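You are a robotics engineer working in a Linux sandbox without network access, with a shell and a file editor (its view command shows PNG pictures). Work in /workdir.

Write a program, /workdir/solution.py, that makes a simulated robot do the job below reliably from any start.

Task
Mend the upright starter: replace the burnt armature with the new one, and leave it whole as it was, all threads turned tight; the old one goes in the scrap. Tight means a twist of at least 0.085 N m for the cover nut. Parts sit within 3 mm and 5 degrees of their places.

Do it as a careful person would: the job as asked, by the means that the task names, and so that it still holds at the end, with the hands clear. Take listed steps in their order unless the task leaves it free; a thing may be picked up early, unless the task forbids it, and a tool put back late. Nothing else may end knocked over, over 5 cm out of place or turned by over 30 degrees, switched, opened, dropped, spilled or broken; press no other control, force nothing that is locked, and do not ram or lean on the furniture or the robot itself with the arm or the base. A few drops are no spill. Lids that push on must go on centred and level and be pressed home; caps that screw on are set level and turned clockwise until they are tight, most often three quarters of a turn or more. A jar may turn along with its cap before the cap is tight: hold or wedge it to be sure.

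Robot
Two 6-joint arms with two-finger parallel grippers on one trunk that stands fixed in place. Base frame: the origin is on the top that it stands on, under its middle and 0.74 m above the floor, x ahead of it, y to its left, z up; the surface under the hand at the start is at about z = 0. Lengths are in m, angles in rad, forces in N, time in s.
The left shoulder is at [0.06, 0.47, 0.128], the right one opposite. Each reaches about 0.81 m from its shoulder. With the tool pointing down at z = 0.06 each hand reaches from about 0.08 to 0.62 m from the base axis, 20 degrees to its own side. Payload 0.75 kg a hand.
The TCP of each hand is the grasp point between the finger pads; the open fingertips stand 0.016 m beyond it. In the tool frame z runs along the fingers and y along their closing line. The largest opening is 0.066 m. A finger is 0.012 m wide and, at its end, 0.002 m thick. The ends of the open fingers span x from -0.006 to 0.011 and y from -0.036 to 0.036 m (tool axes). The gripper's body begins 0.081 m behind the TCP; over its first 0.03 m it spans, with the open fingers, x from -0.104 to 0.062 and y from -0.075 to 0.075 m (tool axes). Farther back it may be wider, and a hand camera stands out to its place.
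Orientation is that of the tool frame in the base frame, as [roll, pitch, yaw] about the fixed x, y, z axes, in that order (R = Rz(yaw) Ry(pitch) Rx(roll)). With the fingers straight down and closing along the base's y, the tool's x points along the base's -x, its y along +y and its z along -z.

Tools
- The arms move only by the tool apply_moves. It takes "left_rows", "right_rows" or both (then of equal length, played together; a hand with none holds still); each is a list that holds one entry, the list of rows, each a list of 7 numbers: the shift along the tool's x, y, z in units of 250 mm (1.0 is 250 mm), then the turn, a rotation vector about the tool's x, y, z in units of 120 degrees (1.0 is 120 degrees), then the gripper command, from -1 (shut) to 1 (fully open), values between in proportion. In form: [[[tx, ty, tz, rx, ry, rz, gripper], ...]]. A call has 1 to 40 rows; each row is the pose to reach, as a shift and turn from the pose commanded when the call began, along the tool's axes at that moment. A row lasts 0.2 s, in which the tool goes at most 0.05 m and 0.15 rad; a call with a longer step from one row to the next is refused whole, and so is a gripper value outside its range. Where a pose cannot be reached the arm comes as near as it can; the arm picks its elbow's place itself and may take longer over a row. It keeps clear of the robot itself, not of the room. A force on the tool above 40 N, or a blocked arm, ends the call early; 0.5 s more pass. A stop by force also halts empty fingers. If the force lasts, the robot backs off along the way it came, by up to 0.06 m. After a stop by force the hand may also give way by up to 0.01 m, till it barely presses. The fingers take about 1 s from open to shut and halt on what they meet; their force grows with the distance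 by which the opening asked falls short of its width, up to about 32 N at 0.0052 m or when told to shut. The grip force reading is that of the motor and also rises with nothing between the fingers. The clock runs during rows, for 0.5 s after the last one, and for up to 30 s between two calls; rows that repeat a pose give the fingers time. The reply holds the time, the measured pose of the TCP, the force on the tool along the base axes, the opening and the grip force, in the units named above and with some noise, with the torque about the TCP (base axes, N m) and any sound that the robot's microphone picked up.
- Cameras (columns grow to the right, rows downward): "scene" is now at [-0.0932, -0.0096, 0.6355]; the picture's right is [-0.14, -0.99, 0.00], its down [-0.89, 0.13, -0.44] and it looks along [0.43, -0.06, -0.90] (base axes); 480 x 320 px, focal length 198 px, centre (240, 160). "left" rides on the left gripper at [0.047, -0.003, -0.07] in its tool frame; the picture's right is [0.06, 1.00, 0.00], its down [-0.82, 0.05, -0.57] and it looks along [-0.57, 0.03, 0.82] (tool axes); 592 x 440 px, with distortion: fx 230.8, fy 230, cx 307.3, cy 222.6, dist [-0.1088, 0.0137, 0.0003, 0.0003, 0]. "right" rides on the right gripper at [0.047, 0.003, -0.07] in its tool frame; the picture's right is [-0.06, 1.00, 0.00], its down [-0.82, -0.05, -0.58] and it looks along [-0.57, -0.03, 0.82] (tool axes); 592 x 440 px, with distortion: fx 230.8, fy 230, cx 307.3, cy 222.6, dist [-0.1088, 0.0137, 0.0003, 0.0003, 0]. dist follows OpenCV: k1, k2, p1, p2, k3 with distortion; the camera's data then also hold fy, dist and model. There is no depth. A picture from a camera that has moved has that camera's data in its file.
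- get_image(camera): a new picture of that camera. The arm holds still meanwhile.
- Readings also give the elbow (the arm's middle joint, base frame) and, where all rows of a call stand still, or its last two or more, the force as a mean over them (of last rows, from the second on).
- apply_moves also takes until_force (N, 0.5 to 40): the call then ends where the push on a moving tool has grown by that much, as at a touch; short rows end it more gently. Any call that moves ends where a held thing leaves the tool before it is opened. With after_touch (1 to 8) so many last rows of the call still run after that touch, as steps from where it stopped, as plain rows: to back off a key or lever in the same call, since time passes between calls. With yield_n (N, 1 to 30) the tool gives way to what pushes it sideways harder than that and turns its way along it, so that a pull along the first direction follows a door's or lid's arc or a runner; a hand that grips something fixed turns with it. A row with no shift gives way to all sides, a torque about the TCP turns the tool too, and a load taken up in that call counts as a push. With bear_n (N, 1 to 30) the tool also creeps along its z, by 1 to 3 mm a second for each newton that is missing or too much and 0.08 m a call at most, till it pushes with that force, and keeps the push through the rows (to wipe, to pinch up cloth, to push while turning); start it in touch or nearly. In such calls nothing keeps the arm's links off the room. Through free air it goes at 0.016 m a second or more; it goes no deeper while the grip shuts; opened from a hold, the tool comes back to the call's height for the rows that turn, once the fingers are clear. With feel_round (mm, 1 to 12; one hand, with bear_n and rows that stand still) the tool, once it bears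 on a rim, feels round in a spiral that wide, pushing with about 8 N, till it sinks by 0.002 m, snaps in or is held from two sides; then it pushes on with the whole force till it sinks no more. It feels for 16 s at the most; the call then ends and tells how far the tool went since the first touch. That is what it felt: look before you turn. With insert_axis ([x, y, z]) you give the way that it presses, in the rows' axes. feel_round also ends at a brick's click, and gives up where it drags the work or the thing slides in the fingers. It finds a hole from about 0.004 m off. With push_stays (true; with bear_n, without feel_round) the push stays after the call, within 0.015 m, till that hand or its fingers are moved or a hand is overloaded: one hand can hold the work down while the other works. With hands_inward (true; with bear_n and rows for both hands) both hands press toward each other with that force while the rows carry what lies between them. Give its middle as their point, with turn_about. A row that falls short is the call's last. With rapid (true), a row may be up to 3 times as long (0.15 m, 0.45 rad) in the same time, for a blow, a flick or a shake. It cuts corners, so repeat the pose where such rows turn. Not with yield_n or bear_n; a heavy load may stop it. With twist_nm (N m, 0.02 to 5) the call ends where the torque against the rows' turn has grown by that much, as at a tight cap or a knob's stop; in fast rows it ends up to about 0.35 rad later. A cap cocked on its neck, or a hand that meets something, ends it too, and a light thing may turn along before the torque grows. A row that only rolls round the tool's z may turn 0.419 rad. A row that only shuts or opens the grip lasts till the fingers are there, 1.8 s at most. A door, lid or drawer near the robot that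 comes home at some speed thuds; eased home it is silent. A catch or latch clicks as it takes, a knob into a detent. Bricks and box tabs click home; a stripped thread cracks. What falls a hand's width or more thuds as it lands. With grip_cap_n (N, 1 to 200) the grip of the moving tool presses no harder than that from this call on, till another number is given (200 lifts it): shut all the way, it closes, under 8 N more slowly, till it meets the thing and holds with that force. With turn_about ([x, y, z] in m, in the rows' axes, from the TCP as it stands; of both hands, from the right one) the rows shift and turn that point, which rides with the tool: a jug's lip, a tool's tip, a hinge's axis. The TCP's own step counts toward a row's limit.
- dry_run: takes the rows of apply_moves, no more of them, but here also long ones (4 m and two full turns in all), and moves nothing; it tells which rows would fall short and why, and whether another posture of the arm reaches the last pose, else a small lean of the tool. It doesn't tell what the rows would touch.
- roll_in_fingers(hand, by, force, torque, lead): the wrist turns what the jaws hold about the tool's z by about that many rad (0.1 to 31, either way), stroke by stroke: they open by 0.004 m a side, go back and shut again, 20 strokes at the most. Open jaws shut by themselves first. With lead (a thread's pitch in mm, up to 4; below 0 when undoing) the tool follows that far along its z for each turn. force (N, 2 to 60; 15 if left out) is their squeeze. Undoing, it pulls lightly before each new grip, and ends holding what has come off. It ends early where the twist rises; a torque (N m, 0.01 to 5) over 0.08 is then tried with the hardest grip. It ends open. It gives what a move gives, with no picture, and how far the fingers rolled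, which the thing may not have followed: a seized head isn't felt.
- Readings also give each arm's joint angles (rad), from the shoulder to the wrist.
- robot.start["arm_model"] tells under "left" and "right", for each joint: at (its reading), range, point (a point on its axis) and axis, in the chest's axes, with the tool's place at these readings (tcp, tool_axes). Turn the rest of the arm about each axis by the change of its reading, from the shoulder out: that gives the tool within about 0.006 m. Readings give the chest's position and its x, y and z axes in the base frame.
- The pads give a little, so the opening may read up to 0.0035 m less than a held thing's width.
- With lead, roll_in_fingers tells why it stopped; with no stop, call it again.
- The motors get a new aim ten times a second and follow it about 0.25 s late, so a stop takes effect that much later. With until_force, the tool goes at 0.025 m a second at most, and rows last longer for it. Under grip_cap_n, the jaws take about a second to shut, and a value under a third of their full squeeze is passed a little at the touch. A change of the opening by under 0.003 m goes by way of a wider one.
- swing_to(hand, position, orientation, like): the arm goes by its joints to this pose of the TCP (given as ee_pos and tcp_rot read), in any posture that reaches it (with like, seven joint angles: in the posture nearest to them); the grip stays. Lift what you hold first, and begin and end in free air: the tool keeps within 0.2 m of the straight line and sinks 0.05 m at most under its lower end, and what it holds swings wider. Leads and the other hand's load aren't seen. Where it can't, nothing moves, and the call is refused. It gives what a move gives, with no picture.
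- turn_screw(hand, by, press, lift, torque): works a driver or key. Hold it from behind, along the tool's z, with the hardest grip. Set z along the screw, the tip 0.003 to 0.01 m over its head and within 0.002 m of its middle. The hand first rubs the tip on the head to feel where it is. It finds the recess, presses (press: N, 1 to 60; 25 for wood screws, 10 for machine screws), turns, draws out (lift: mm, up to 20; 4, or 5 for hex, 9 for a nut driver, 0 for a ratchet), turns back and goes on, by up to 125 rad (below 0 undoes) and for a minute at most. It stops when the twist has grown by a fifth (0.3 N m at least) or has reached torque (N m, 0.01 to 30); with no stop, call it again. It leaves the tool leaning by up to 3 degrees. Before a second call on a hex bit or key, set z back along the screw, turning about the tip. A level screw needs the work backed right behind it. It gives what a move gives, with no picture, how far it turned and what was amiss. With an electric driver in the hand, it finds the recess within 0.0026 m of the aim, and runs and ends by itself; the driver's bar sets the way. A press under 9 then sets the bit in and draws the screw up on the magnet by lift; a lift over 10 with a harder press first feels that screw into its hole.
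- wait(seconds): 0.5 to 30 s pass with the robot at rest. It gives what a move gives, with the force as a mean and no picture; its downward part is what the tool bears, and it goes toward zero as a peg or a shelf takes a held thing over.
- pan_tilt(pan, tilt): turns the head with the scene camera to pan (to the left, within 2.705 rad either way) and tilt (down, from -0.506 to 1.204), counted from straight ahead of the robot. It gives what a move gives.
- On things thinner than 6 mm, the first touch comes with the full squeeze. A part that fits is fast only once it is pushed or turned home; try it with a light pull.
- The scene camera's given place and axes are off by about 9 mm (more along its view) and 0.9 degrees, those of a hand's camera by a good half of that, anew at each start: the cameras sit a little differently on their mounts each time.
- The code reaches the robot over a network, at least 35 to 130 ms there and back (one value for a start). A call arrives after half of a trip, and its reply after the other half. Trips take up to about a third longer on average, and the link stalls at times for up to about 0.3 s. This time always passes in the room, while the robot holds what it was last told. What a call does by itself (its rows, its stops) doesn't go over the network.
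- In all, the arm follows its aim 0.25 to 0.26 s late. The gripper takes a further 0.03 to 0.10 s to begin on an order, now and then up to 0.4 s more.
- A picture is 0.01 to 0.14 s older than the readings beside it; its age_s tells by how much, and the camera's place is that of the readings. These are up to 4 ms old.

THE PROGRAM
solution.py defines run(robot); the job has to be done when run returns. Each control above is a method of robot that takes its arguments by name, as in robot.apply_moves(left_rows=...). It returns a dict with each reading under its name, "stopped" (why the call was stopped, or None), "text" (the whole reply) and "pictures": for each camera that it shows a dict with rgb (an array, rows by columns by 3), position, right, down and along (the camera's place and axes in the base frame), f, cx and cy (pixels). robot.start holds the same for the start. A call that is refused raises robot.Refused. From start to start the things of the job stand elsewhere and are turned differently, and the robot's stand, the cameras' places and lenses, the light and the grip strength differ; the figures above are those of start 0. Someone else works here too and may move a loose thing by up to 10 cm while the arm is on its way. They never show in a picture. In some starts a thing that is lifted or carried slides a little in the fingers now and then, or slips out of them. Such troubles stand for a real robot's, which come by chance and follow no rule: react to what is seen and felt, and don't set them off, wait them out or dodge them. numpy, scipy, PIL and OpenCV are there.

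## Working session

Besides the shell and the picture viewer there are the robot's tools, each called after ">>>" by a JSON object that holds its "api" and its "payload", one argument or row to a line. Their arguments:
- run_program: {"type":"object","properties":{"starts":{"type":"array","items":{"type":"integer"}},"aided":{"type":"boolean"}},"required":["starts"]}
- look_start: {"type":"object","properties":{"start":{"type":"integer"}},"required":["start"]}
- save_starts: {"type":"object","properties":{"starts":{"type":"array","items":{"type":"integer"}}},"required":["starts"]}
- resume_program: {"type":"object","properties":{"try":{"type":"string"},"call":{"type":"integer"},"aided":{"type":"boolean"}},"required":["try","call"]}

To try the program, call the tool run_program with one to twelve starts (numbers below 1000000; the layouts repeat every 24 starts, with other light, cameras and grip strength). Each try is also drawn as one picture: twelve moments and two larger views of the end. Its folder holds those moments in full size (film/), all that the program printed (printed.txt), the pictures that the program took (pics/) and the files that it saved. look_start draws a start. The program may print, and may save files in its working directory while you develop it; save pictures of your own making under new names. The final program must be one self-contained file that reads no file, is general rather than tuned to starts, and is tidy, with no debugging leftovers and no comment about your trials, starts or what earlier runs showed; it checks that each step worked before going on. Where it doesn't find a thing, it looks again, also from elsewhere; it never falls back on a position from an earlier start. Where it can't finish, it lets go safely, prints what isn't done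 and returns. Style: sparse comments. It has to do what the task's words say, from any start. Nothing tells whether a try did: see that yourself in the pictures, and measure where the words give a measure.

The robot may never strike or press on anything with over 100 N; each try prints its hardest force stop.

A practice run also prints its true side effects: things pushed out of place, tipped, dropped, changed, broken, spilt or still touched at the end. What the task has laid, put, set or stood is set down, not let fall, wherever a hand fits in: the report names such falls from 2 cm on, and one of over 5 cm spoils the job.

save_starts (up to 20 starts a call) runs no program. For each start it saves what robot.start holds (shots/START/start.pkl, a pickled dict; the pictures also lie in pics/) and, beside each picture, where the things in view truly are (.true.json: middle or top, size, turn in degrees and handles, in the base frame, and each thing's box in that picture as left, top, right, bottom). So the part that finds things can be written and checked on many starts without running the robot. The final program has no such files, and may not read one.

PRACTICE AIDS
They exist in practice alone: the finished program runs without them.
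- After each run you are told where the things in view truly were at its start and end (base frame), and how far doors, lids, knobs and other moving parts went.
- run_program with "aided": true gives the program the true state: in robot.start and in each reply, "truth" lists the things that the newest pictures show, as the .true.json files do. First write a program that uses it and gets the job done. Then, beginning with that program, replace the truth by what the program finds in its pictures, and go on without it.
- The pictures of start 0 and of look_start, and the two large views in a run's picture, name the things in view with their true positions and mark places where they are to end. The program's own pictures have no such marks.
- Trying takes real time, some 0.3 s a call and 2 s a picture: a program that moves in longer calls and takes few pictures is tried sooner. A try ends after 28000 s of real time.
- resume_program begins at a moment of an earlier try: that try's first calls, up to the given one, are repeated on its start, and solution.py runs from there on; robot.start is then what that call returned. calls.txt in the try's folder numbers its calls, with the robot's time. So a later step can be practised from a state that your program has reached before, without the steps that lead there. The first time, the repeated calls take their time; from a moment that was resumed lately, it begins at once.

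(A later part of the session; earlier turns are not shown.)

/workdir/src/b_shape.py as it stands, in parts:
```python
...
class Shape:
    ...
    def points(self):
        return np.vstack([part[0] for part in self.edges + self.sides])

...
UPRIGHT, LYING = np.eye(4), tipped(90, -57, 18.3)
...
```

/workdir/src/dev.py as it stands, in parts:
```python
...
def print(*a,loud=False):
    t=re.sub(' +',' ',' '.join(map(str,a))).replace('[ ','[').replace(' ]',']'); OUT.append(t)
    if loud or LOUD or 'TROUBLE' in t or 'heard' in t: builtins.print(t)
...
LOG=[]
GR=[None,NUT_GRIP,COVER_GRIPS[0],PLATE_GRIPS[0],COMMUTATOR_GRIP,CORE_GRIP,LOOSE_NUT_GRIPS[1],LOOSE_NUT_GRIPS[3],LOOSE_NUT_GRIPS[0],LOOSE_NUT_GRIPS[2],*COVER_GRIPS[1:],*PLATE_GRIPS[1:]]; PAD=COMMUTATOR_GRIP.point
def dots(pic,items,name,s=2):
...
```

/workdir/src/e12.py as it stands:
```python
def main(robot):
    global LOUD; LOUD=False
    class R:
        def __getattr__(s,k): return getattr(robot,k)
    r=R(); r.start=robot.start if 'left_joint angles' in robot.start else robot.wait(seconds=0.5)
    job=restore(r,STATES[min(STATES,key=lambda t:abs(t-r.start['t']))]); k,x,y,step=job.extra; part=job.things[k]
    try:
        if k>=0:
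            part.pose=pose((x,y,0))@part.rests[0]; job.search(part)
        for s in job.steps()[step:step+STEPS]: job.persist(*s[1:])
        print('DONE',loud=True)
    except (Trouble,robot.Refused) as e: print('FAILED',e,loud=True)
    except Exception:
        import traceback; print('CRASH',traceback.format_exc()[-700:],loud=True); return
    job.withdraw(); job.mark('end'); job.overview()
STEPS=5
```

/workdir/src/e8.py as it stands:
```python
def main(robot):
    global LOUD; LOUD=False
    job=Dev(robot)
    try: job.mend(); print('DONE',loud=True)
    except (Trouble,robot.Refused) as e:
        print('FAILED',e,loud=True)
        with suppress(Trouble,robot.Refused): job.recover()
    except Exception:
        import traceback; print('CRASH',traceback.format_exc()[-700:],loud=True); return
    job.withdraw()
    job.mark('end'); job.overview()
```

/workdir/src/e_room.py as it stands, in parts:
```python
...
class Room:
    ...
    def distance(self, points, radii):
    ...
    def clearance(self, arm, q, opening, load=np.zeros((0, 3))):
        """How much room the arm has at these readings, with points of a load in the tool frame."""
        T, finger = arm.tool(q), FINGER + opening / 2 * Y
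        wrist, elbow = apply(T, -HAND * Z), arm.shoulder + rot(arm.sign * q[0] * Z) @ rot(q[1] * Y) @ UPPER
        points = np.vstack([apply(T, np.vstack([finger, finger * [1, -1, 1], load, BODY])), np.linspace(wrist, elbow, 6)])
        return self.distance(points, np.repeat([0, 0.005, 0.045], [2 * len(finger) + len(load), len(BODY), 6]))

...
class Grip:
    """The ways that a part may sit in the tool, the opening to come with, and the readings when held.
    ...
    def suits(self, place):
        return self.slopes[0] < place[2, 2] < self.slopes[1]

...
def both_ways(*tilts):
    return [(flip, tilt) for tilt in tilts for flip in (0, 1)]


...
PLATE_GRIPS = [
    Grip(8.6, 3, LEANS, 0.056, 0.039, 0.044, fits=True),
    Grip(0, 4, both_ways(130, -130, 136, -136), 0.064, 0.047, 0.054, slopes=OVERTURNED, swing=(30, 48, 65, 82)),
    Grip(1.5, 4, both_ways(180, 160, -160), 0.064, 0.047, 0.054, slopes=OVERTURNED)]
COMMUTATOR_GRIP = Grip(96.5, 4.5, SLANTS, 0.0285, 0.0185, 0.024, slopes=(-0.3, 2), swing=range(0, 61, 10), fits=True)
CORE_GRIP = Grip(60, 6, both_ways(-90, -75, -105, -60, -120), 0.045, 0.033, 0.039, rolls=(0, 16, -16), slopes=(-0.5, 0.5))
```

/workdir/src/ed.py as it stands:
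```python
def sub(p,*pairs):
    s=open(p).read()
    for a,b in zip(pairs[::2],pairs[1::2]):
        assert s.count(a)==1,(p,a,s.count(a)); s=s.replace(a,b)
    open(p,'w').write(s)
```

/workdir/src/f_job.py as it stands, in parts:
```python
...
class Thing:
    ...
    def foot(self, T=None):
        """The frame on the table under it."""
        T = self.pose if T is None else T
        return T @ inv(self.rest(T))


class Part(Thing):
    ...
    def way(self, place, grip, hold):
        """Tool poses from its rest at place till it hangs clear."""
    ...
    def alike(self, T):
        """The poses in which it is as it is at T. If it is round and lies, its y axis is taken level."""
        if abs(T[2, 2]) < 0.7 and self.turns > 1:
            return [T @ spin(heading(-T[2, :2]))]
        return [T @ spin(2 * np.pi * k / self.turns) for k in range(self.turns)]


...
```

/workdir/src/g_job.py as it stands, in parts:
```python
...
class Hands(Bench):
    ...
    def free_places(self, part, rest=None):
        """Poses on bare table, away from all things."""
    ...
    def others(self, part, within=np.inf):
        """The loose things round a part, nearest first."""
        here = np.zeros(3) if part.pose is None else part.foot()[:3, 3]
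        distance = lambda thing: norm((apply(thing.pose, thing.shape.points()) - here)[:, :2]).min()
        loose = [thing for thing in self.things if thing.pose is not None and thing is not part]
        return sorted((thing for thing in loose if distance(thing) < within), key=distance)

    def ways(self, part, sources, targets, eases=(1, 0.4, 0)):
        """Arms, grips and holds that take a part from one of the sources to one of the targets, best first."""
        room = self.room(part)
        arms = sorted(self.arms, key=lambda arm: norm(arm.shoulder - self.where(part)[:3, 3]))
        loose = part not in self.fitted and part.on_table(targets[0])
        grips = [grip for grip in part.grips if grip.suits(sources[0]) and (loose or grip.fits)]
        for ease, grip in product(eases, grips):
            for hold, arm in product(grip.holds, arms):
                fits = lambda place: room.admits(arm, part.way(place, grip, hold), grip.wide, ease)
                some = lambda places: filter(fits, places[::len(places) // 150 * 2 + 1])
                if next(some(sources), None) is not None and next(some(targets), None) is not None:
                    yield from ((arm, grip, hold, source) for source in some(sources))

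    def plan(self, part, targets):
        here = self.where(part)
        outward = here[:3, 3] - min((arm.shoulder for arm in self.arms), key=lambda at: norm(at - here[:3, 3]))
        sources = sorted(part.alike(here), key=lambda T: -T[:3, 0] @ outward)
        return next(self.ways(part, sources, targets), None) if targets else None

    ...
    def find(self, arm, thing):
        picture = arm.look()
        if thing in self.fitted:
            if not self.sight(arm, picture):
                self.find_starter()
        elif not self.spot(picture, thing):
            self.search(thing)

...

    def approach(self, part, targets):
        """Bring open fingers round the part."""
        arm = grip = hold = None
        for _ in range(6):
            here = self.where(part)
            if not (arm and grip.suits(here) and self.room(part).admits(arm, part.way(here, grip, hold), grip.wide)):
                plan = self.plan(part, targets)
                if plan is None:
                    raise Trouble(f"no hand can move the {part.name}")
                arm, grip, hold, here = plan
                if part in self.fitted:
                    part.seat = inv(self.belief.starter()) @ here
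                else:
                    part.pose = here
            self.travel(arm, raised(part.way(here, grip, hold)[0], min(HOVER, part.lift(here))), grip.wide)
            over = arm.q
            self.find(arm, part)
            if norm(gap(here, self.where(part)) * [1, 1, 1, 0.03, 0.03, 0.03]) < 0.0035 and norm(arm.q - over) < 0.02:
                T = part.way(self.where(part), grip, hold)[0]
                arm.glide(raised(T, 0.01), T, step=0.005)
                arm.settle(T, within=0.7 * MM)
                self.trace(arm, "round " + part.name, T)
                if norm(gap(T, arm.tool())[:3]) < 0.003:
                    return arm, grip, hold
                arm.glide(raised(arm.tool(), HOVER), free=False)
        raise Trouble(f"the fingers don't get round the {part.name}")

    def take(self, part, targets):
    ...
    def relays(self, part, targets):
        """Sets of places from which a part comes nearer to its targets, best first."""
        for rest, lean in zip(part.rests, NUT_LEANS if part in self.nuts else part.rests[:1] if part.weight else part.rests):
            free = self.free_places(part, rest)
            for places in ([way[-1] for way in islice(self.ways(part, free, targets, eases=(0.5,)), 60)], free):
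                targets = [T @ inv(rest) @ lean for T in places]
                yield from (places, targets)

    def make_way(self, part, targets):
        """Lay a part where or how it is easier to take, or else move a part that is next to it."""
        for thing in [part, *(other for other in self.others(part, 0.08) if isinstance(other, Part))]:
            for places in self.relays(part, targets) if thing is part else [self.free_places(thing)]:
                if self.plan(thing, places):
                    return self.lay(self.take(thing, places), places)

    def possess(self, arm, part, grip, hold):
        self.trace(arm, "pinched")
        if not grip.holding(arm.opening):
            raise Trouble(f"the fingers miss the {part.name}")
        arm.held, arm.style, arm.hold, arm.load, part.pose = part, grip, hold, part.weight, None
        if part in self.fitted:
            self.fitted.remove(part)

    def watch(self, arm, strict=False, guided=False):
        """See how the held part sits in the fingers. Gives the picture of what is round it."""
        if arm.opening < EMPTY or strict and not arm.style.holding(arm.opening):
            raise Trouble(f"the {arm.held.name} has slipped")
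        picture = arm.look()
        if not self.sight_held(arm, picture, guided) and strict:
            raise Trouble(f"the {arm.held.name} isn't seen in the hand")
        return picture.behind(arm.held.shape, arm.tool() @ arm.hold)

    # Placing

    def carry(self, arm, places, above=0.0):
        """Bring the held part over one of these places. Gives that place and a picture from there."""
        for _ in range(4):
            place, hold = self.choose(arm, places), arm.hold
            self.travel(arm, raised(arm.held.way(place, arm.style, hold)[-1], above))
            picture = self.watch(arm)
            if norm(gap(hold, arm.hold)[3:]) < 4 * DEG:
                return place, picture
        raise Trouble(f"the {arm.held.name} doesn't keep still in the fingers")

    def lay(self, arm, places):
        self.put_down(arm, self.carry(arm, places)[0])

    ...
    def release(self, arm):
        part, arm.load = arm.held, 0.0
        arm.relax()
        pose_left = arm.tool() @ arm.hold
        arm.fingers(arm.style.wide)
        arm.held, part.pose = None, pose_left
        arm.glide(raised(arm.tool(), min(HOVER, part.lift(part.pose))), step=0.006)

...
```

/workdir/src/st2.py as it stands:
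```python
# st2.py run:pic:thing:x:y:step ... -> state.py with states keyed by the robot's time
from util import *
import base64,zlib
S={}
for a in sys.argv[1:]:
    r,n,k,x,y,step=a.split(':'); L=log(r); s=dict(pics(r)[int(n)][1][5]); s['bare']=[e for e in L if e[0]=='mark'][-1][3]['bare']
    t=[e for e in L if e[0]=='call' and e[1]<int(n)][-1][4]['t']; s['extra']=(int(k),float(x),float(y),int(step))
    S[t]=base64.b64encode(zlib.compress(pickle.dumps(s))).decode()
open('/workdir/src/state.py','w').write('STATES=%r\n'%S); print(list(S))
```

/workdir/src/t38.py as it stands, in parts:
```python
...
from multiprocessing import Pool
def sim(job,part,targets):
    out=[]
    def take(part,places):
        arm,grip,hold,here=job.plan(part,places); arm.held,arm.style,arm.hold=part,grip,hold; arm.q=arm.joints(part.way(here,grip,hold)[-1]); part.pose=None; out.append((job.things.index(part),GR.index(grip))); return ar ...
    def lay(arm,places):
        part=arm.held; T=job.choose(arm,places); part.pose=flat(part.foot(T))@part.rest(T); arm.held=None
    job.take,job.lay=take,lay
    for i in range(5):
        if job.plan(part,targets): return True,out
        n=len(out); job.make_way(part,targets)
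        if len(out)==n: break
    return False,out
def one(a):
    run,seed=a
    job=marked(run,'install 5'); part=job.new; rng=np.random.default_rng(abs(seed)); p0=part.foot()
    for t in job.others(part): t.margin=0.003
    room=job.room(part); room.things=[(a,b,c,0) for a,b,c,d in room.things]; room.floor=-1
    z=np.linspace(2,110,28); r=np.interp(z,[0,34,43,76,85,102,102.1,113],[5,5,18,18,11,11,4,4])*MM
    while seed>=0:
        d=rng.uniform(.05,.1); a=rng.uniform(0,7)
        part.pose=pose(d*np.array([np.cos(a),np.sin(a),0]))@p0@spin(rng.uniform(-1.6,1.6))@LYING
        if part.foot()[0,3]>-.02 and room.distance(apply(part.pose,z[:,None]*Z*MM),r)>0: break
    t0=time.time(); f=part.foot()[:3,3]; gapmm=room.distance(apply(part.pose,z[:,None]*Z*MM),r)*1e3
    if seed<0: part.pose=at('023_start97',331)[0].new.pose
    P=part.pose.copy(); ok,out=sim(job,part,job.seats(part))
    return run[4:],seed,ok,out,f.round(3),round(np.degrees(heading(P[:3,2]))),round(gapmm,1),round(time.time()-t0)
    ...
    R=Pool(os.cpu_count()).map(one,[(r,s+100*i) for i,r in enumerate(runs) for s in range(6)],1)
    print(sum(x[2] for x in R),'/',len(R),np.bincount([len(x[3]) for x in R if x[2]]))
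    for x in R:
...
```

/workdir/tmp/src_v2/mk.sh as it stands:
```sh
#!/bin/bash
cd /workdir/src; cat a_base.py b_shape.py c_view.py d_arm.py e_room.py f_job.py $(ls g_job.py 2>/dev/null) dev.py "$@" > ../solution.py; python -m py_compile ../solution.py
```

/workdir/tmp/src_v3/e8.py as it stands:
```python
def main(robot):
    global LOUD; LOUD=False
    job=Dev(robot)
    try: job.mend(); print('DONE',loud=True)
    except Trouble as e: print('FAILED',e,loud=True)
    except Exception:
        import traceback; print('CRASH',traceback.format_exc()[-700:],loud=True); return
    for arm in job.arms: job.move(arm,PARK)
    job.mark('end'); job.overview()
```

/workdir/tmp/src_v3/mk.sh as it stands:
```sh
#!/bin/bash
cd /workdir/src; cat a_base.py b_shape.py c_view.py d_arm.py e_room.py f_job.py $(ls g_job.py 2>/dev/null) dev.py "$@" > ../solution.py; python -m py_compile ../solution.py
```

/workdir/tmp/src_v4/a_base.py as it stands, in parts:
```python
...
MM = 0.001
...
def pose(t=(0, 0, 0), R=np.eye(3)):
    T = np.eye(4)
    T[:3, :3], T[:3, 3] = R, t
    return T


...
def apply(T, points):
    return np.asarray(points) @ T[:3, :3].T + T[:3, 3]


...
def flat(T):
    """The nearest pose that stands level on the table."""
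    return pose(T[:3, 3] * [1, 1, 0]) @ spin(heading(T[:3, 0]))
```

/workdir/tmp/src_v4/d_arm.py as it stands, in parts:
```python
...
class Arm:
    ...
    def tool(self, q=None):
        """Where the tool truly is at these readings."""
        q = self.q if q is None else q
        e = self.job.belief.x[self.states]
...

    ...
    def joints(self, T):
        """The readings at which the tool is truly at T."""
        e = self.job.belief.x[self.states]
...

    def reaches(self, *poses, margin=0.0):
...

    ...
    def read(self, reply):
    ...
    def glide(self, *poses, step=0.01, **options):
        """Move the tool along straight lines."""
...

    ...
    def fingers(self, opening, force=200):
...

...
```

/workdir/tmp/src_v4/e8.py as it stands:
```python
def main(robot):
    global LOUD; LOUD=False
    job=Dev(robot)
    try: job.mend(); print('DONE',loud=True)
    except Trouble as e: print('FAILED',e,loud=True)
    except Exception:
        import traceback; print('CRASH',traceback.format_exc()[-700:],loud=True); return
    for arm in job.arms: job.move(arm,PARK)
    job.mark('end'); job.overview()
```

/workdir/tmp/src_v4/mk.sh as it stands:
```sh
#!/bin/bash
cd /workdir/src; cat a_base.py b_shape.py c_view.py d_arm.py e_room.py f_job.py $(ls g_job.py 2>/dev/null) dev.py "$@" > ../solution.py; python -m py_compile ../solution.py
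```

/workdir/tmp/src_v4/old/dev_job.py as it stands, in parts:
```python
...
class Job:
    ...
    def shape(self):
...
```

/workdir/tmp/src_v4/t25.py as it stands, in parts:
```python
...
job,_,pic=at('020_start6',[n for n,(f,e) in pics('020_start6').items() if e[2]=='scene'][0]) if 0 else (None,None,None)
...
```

```bash
cd /workdir/src; mkdir -p ../tmp/src_v5; cp [a-g]_*.py ../tmp/src_v5/; python - <<'EOF'
from ed import sub
sub('e_room.py','''rolls=(0, 16, -16), slopes=(-0.5, 0.5))
''','''rolls=(0, 16, -16), slopes=(-0.5, 0.5))
SHAFT_GRIP = Grip(14, 3, both_ways(-90, -110, -130, -75), 0.02, 0.006, 0.011, rolls=(0, 18, -18, 35, -35), slopes=(-0.5, 0.5))
''')
sub('g_job.py','''def ways(self, part, sources, targets, eases=(1, 0.4, 0)):''','''def ways(self, part, sources, targets, grips=None, eases=(1, 0.4, 0)):''',
'''[grip for grip in part.grips if grip.suits(sources[0])''','''[grip for grip in grips or part.grips if grip.suits(sources[0])''',
'''    def plan(self, part, targets):''','''    def plan(self, part, targets, grips=None):''',
'''next(self.ways(part, sources, targets), None) if''','''next(self.ways(part, sources, targets, grips), None) if''',
'''    def approach(self, part, targets):''','''    def approach(self, part, targets, grips=None):''',
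'''plan = self.plan(part, targets)
''','''plan = self.plan(part, targets, grips)
''',
'''                    return self.lay(self.take(thing, places), places)
''','''                    return self.lay(self.take(thing, places), places)
        if part.weight:
            self.drag(part)

    def drag(self, part):
        """Slide an armature by its shaft to the nearest open ground."""
        room, here = self.room(part), part.alike(part.pose)[0]
        P = apply(here, part.shape.points())
        spare = lambda shift: room.distance(P + shift, np.zeros(len(P)))
        for shift in sorted({tuple((T - here)[:3, 3] * [1, 1, 0]) for T in self.free_places(part)}, key=norm)[:30]:
            places = [pose(shift) @ here]
            if min(map(spare, np.linspace(0, shift, 12))) > spare(0) - 0.002 and self.plan(part, places, [SHAFT_GRIP]):
                arm, grip, hold = self.approach(part, places, [SHAFT_GRIP])
                arm.fingers(0)
                self.possess(arm, part, grip, hold)
                arm.glide(pose(shift) @ arm.tool(), step=0.005, free=False)
                self.release(arm)
                return self.find(arm, part)
''')
sub('dev.py','*PLATE_GRIPS[1:]]','*PLATE_GRIPS[1:],SHAFT_GRIP]')
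s=open('t38.py').read()
s=s.replace("    job.take,job.lay=take,lay\n","""    job.take,job.lay=take,lay
    class Done(Exception): pass
    def approach(part,places,grips): part.pose=places[0]; out.append('drag'); raise Done
    job.approach=approach
""").replace("n=len(out); job.make_way(part,targets)","n=len(out)\n        with suppress(Done): job.make_way(part,targets)")
s=s.replace("    t0=time.time(); f=","""    if seed>=0 and ROLL:
        u=np.cross(Z,part.pose[:3,2])*rng.choice([-1,1]); P0=part.pose
        for k in range(150):
            T=pose(u*k*MM)@P0
            if room.distance(apply(T,z[:,None]*Z*MM),r)<0: break
            part.pose=T
        else: return None
        if part.foot()[0,3]<0: return None
    t0=time.time(); f=""").replace("def sim(","ROLL=len(sys.argv)>1\ndef sim(").replace("    print(sum(x[2]","    R=[x for x in R if x]\n    print('drags',sum('drag' in x[3] for x in R),'time',np.percentile([x[-1] for x in R],[50,90,100]),sum(x[2]")
open('t38.py','w').write(s)
EOF
./mk.sh e8.py; OMP_NUM_THREADS=1 timeout 570 python t38.py roll
```

```text
('start97', -1, True, ['drag', (5, 5)], array([ 0.14, -0.06,  0.  ]), 36, 30.0, 10)
drags 8 time [ 1.  4. 30.] 97 / 101 [60 35  0  2]
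('start98', 201, False, [], array([ 0.02, -0.07,  0.  ]), 47, np.float64(0.4), 6)
('start100', 405, False, ['drag', 'drag', 'drag', 'drag', 'drag'], array([ 0.17, -0.1 ,  0.  ]), -6, np.float64(0.9), 30)
('start101', 501, False, ['drag', 'drag', 'drag', 'drag', 'drag'], array([ 0.06, -0.35,  0.  ]), 5, np.float64(0.9), 27)
('start105', 900, False, [(2, 2), (2, 2), (2, 2), (2, 2), (2, 2)], array([0.42, 0.09, 0.  ]), -81, np.float64(0.9), 29)
```

```bash
cd /workdir/src; cat > t47.py <<'EOF'
import sys; sys.argv.append('roll')
import t38
from t38 import *
def sim2(job,part,targets):
    print('pose',part.foot()[:3,3].round(3),[(t.name,t.pose[:2,3].round(2)) for t in job.others(part)],job.belief.x[:3])
    free=job.free_places(part); pts=sorted({tuple(T[:2,3].round(2)) for T in [part.foot(T) for T in free]}); print(len(pts),np.array(pts[::3]).tolist())
    ch=[w[-1] for w in islice(job.ways(part,free,targets,eases=(0.5,)),60)]; print(len(ch))
    r=sim(job,part,targets); print('then',part.foot()[:3,3].round(3)); room=job.room(part); here=part.alike(part.pose)[0]
    print([max([-99]+[round(min(room.clearance(a,a.joints(T),g.wide) for T in part.way(here,g,h))*1e3) for h in g.holds for a in job.arms if a.reaches(*part.way(here,g,h))]) for g in part.grips])
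    return r
t38.sim=sim2
for a in (('023_start100',405),('023_start101',501)): print(one(a))
EOF
OMP_NUM_THREADS=1 python t47.py
```

```text
pose [ 0.17 -0.1   0.  ] [('block', array([ 0.19, -0.18])), ('end cover', array([0.18, 0.08])), ('brush plate', array([ 0.4 , -0.18])), ('scrap tray', array([ 0.38, -0.35])), ('burnt armature', array([ 0.38, -0.41])), ('cover nut', array([ 0.46, -0.14])), ('cover nut', array([0.46, 0.1 ])), ('leaflet', array([0.53, 0.  ]))] [ 0.34 -0.01  1.59]
135 [[0.04, -0.28], [0.04, -0.22], [0.04, -0.16], [0.04, 0.16], [0.04, 0.22], [0.04, 0.28], [0.06, -0.24], [0.06, -0.18], [0.06, -0.12], [0.06, 0.16], [0.06, 0.22], [0.06, 0.28], [0.08, -0.24], [0.08, 0.16], [0.08, 0.22], [0.08, 0.28], [0.1, 0.22], [0.1, 0.28], [0.12, 0.24], [0.14, 0.2], [0.14, 0.26], [0.16, 0.22], [0.18, 0.2], [0.2, 0.2], [0.22, 0.18], [0.22, 0.24], [0.24, 0.22], [0.26, 0.18], [0.26, 0.24], [0.28, 0.18], [0.28, 0.24], [0.3, 0.18], [0.3, 0.24], [0.32, 0.18], [0.32, 0.24], [0.34, 0.18], [0.34, 0.24], [0.36, 0.18], [0.36, 0.24], [0.38, 0.18], [0.38, 0.24], [0.4, 0.2], [0.42, 0.18], [0.42, 0.24], [0.44, 0.22]]
60
then [ 0.17 -0.1   0.  ]
[-4, -4]
('start100', 405, False, ['drag', 'drag', 'drag', 'drag', 'drag'], array([ 0.17, -0.1 ,  0.  ]), -6, np.float64(0.9), 26)
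pose [ 0.06 -0.35  0.  ] [('scrap tray', array([ 0.28, -0.36])), ('cover nut', array([ 0.12, -0.2 ])), ('block', array([ 0.22, -0.16])), ('burnt armature', array([ 0.29, -0.41])), ('leaflet', array([ 0.33, -0.04])), ('end cover', array([0.08, 0.12])), ('brush plate', array([0.18, 0.16])), ('cover nut', array([0.26, 0.14]))] [ 0.2   0.01 -1.57]
40 [[0.04, -0.3], [0.04, -0.24], [0.04, 0.24], [0.06, -0.3], [0.06, -0.24], [0.06, 0.22], [0.06, 0.28], [0.08, -0.26], [0.08, 0.26], [0.1, -0.28], [0.1, 0.24], [0.14, -0.3], [0.48, 0.28], [0.54, 0.28]]
60
then [ 0.07 -0.34  0.  ]
[-15, -12]
('start101', 501, False, ['drag', 'drag', 'drag', 'drag', 'drag'], array([ 0.06, -0.35,  0.  ]), 5, np.float64(0.9), 28)
```

```bash
cd /workdir/src; python - <<'EOF'
from ed import sub
s=open('g_job.py').read()
a=s.index('    def make_way('); b=s.index('    def possess(')
s=s[:a]+'''    def make_way(self, part, targets):
        """Lay a part where or how it is easier to take, or else move a part that is next to it."""
        if any(self.shift(part, places) for places in self.relays(part, targets)) or part.weight and self.drag(part):
            return
        for other in self.others(part, 0.08):
            if isinstance(other, Part) and self.shift(other, self.free_places(other)):
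                return

    def shift(self, part, places):
        """Lay a part at one of these places, if a hand can."""
        if not self.plan(part, places):
            return False
        self.lay(self.take(part, places), places)
        return True

    def drag(self, part):
        """Slide an armature by its shaft to the nearest open ground where it can be taken, if a hand can."""
        room, here = self.room(part), part.alike(part.pose)[0]
        P = apply(here, part.shape.points())
        spare = lambda step: room.distance(P + step, np.zeros(len(P)))
        steps = {tuple((T - flat(part.foot()))[:3, 3]) for T in self.free_places(part, UPRIGHT)}
        for step in sorted(steps, key=norm)[:30]:
            places = [pose(step) @ here]
            if min(map(spare, np.linspace(0, step, 12))) < spare(0) - 0.002:
                continue
            if any(self.ways(part, places, places)) and self.plan(part, places, [SHAFT_GRIP]):
                arm, grip, hold = self.approach(part, places, [SHAFT_GRIP])
                arm.fingers(0)
                self.possess(arm, part, grip, hold)
                arm.glide(pose(step) @ arm.tool(), step=0.005, free=False)
                self.release(arm)
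                self.find(arm, part)
                return True
        return False

'''+s[b:]
open('g_job.py','w').write(s)
EOF
./mk.sh e8.py; OMP_NUM_THREADS=1 timeout 570 python t38.py roll; OMP_NUM_THREADS=1 timeout 570 python t38.py
```

```text
('start97', -1, True, ['drag'], array([ 0.14, -0.06,  0.  ]), 36, 30.0, 6)
drags 9 time [1. 5. 7.] 100 / 101 [60 40]
('start98', 201, False, [], array([ 0.02, -0.07,  0.  ]), 47, np.float64(0.4), 6)
('start97', -1, True, ['drag'], array([ 0.14, -0.06,  0.  ]), 36, 30.0, 4)
drags 1 time [ 1.  1. 36.] 130 / 132 [122   8]
('start107', 1100, False, [(1, 3), (1, 3), (1, 3), (1, 3), (1, 3)], array([ 0.06, -0.03,  0.  ]), -129, np.float64(1.0), 36)
('start37', 1204, False, [], array([ 0.45, -0.03,  0.  ]), 86, np.float64(1.1), 3)
```

```bash
cd /workdir/src; python st2.py 023_start97:331:-1:0:0:5; sed -i 's/^STEPS=.*/STEPS=1/' e12.py; ./mk.sh state.py e12.py
```

```text
[846.5]
```

>>> {"api": "resume_program", "payload": {
  "try": "023_start97",
  "call": 331
}}

```text
start 97: the program ran to its end; ended at 994 s after 76 calls; force stops 0; side effects: none; picture: runs/026_start97/film.png
truly, at the start (base frame, m): starter housing middle [0.34, -0.01, 0.079], turned -75.0 degrees; starter can middle [0.34, -0.01, 0.086], turned -75.0 degrees; new armature middle [0.137, -0.053, 0.018], turned 46.0 degrees; brush plate middle [0.34, -0.01, 0.118], turned -75.0 degrees; starter end cover middle [0.34, -0.01, 0.134], turned -75.0 degrees; cover nut middle [0.331, 0.024, 0.152], turned -75.0 degrees; cover nut middle [0.349, -0.044, 0.152], turned -75.0 degrees; scrap top [0.246, -0.384, 0.004], turned -78.0 degrees; armature block middle [0.22, -0.192, 0.02], turned -107.0 degrees; scrap tray middle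 [0.246, -0.384, 0.018], turned -78.0 degrees; starter leaflet middle [0.593, -0.009, 0.133], turned -92.0 degrees; steel plate middle [0.273, 0.385, 0.021], turned -94.0 degrees; pressure plate middle [0.413, 0.385, 0.032], turned -80.0 degrees
truly, at the end (base frame, m): starter housing middle [0.34, -0.01, 0.079], turned -75.0 degrees; starter can middle [0.34, -0.01, 0.086], turned -75.0 degrees; new armature middle [0.34, -0.01, 0.085], turned 150.0 degrees; brush plate middle [0.139, 0.081, 0.008], turned -30.0 degrees; starter end cover middle [0.419, 0.141, 0.017], turned -151.0 degrees; cover nut middle [0.218, -0.042, 0.007], turned 149.0 degrees; cover nut middle [0.221, 0.063, 0.007], turned 178.0 degrees; burnt armature middle [0.251, -0.389, 0.022], turned 3.0 degrees; scrap top [0.246, -0.385, 0.004], turned -78.0 degrees; steel plate middle [0.273, 0.385, 0.021], turned -94.0 degrees; pressure plate middle [0.413, 0.385, 0.032], turned -80.0 degrees; steel plate middle [0.273, 0.525, 0.021], turned -83.0 degrees; ribbed plate rest middle [0.343, 0.455, 0.01], turned -90.0 degrees; steel plate middle [0.413, 0.525, 0.021], turned -78.0 degrees; scrap tray middle [0.246, -0.385, 0.018], turned -78.0 degrees; clutch basket middle [0.278, 0.71, 0.048], turned -90.0 degrees
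DONE
```

```bash
cd /workdir/src; grep -v "learn\|lower" ../runs/026_start97/out.txt | cut -c1-150 | awk '$1!=p || /round|TROU/ {print} {p=$1}' | head -24; ./mk.sh e8.py; mkdir -p ../tmp/src_v6; cp [a-g]_*.py ../tmp/src_v6/
```

```text
331 MARK install 5 t 846.5
333 spot new armature 0.66 m 0 [0.48 -0.73 0.39] [-0.14 0.2 -0.08] 0.51 -0.01
336 spot new armature 0.60 m 0 [0.23 1.39 -0.48] [0.06 -0.09 -0.49] 0.53 -0.00
343 round new armature r z 31.3 err [0.4 -0.3 0.7] [-0.1 0.2 -0.2] F [0.9, 1.0, -1.5] Tz 0.17 op 0.0203
344 pinched r z 31.5 F [-1.4, 4.4, 0.1] Tz 0.05 op 0.0097
349 spot new armature 0.61 m 5 [-0.96 -1.44 -3.82] [-0.17 0.25 0.03] 0.62 -0.00
351 spot new armature 0.65 m 3 [-0.19 -2.75 -2.34] [0.3 -0.42 -0.14] 0.40 0.01
353 spot new armature 0.64 m 0 [0.17 0.23 0.54] [0.12 -0.17 0.07] 0.34 0.01
358 round new armature r z 31.3 err [-0.2 0.3 0.8] [0.5 0. -0.] F [-0.3, -1.0, -0.5] Tz -0.06 op 0.0285
359 pinched r z 31.2 F [0.0, -1.6, -0.4] Tz -0.06 op 0.0218
362 lifted r z 18.3 err [0.3 0.3 0.6] [0.2 0. -0.1] F [-1.0, 0.4, -3.5] Tz -0.06 op 0.0211
363 held new armature 0.56 m 1 [-0.45 -0.72 -0.83] [0.38 -1.04 0.42]
367 held new armature 0.62 m 0 [-0.51 -0.39 -0.07] [0.15 -0.25 0.11]
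369 held new armature 0.64 m 0 [0.24 0. 0.07] [-0.01 0.14 -0.02]
377 aimed r z 116.4 err [-0.5 -0.7 -0.6] [-0.2 0.1 -0.] F [-3.3, -3.4, -7.4] Tz 0.02 op 0.0211
399 held new armature 0.61 m 1 [-3.92 -1.63 -1.6] [0.73 -2.34 0.63]
403 seated new armature 0.53 m 2 [-0.17 -0.76 2.79] [-0.38 0.15 0.]
DONE
405 MARK end t 993.2
```

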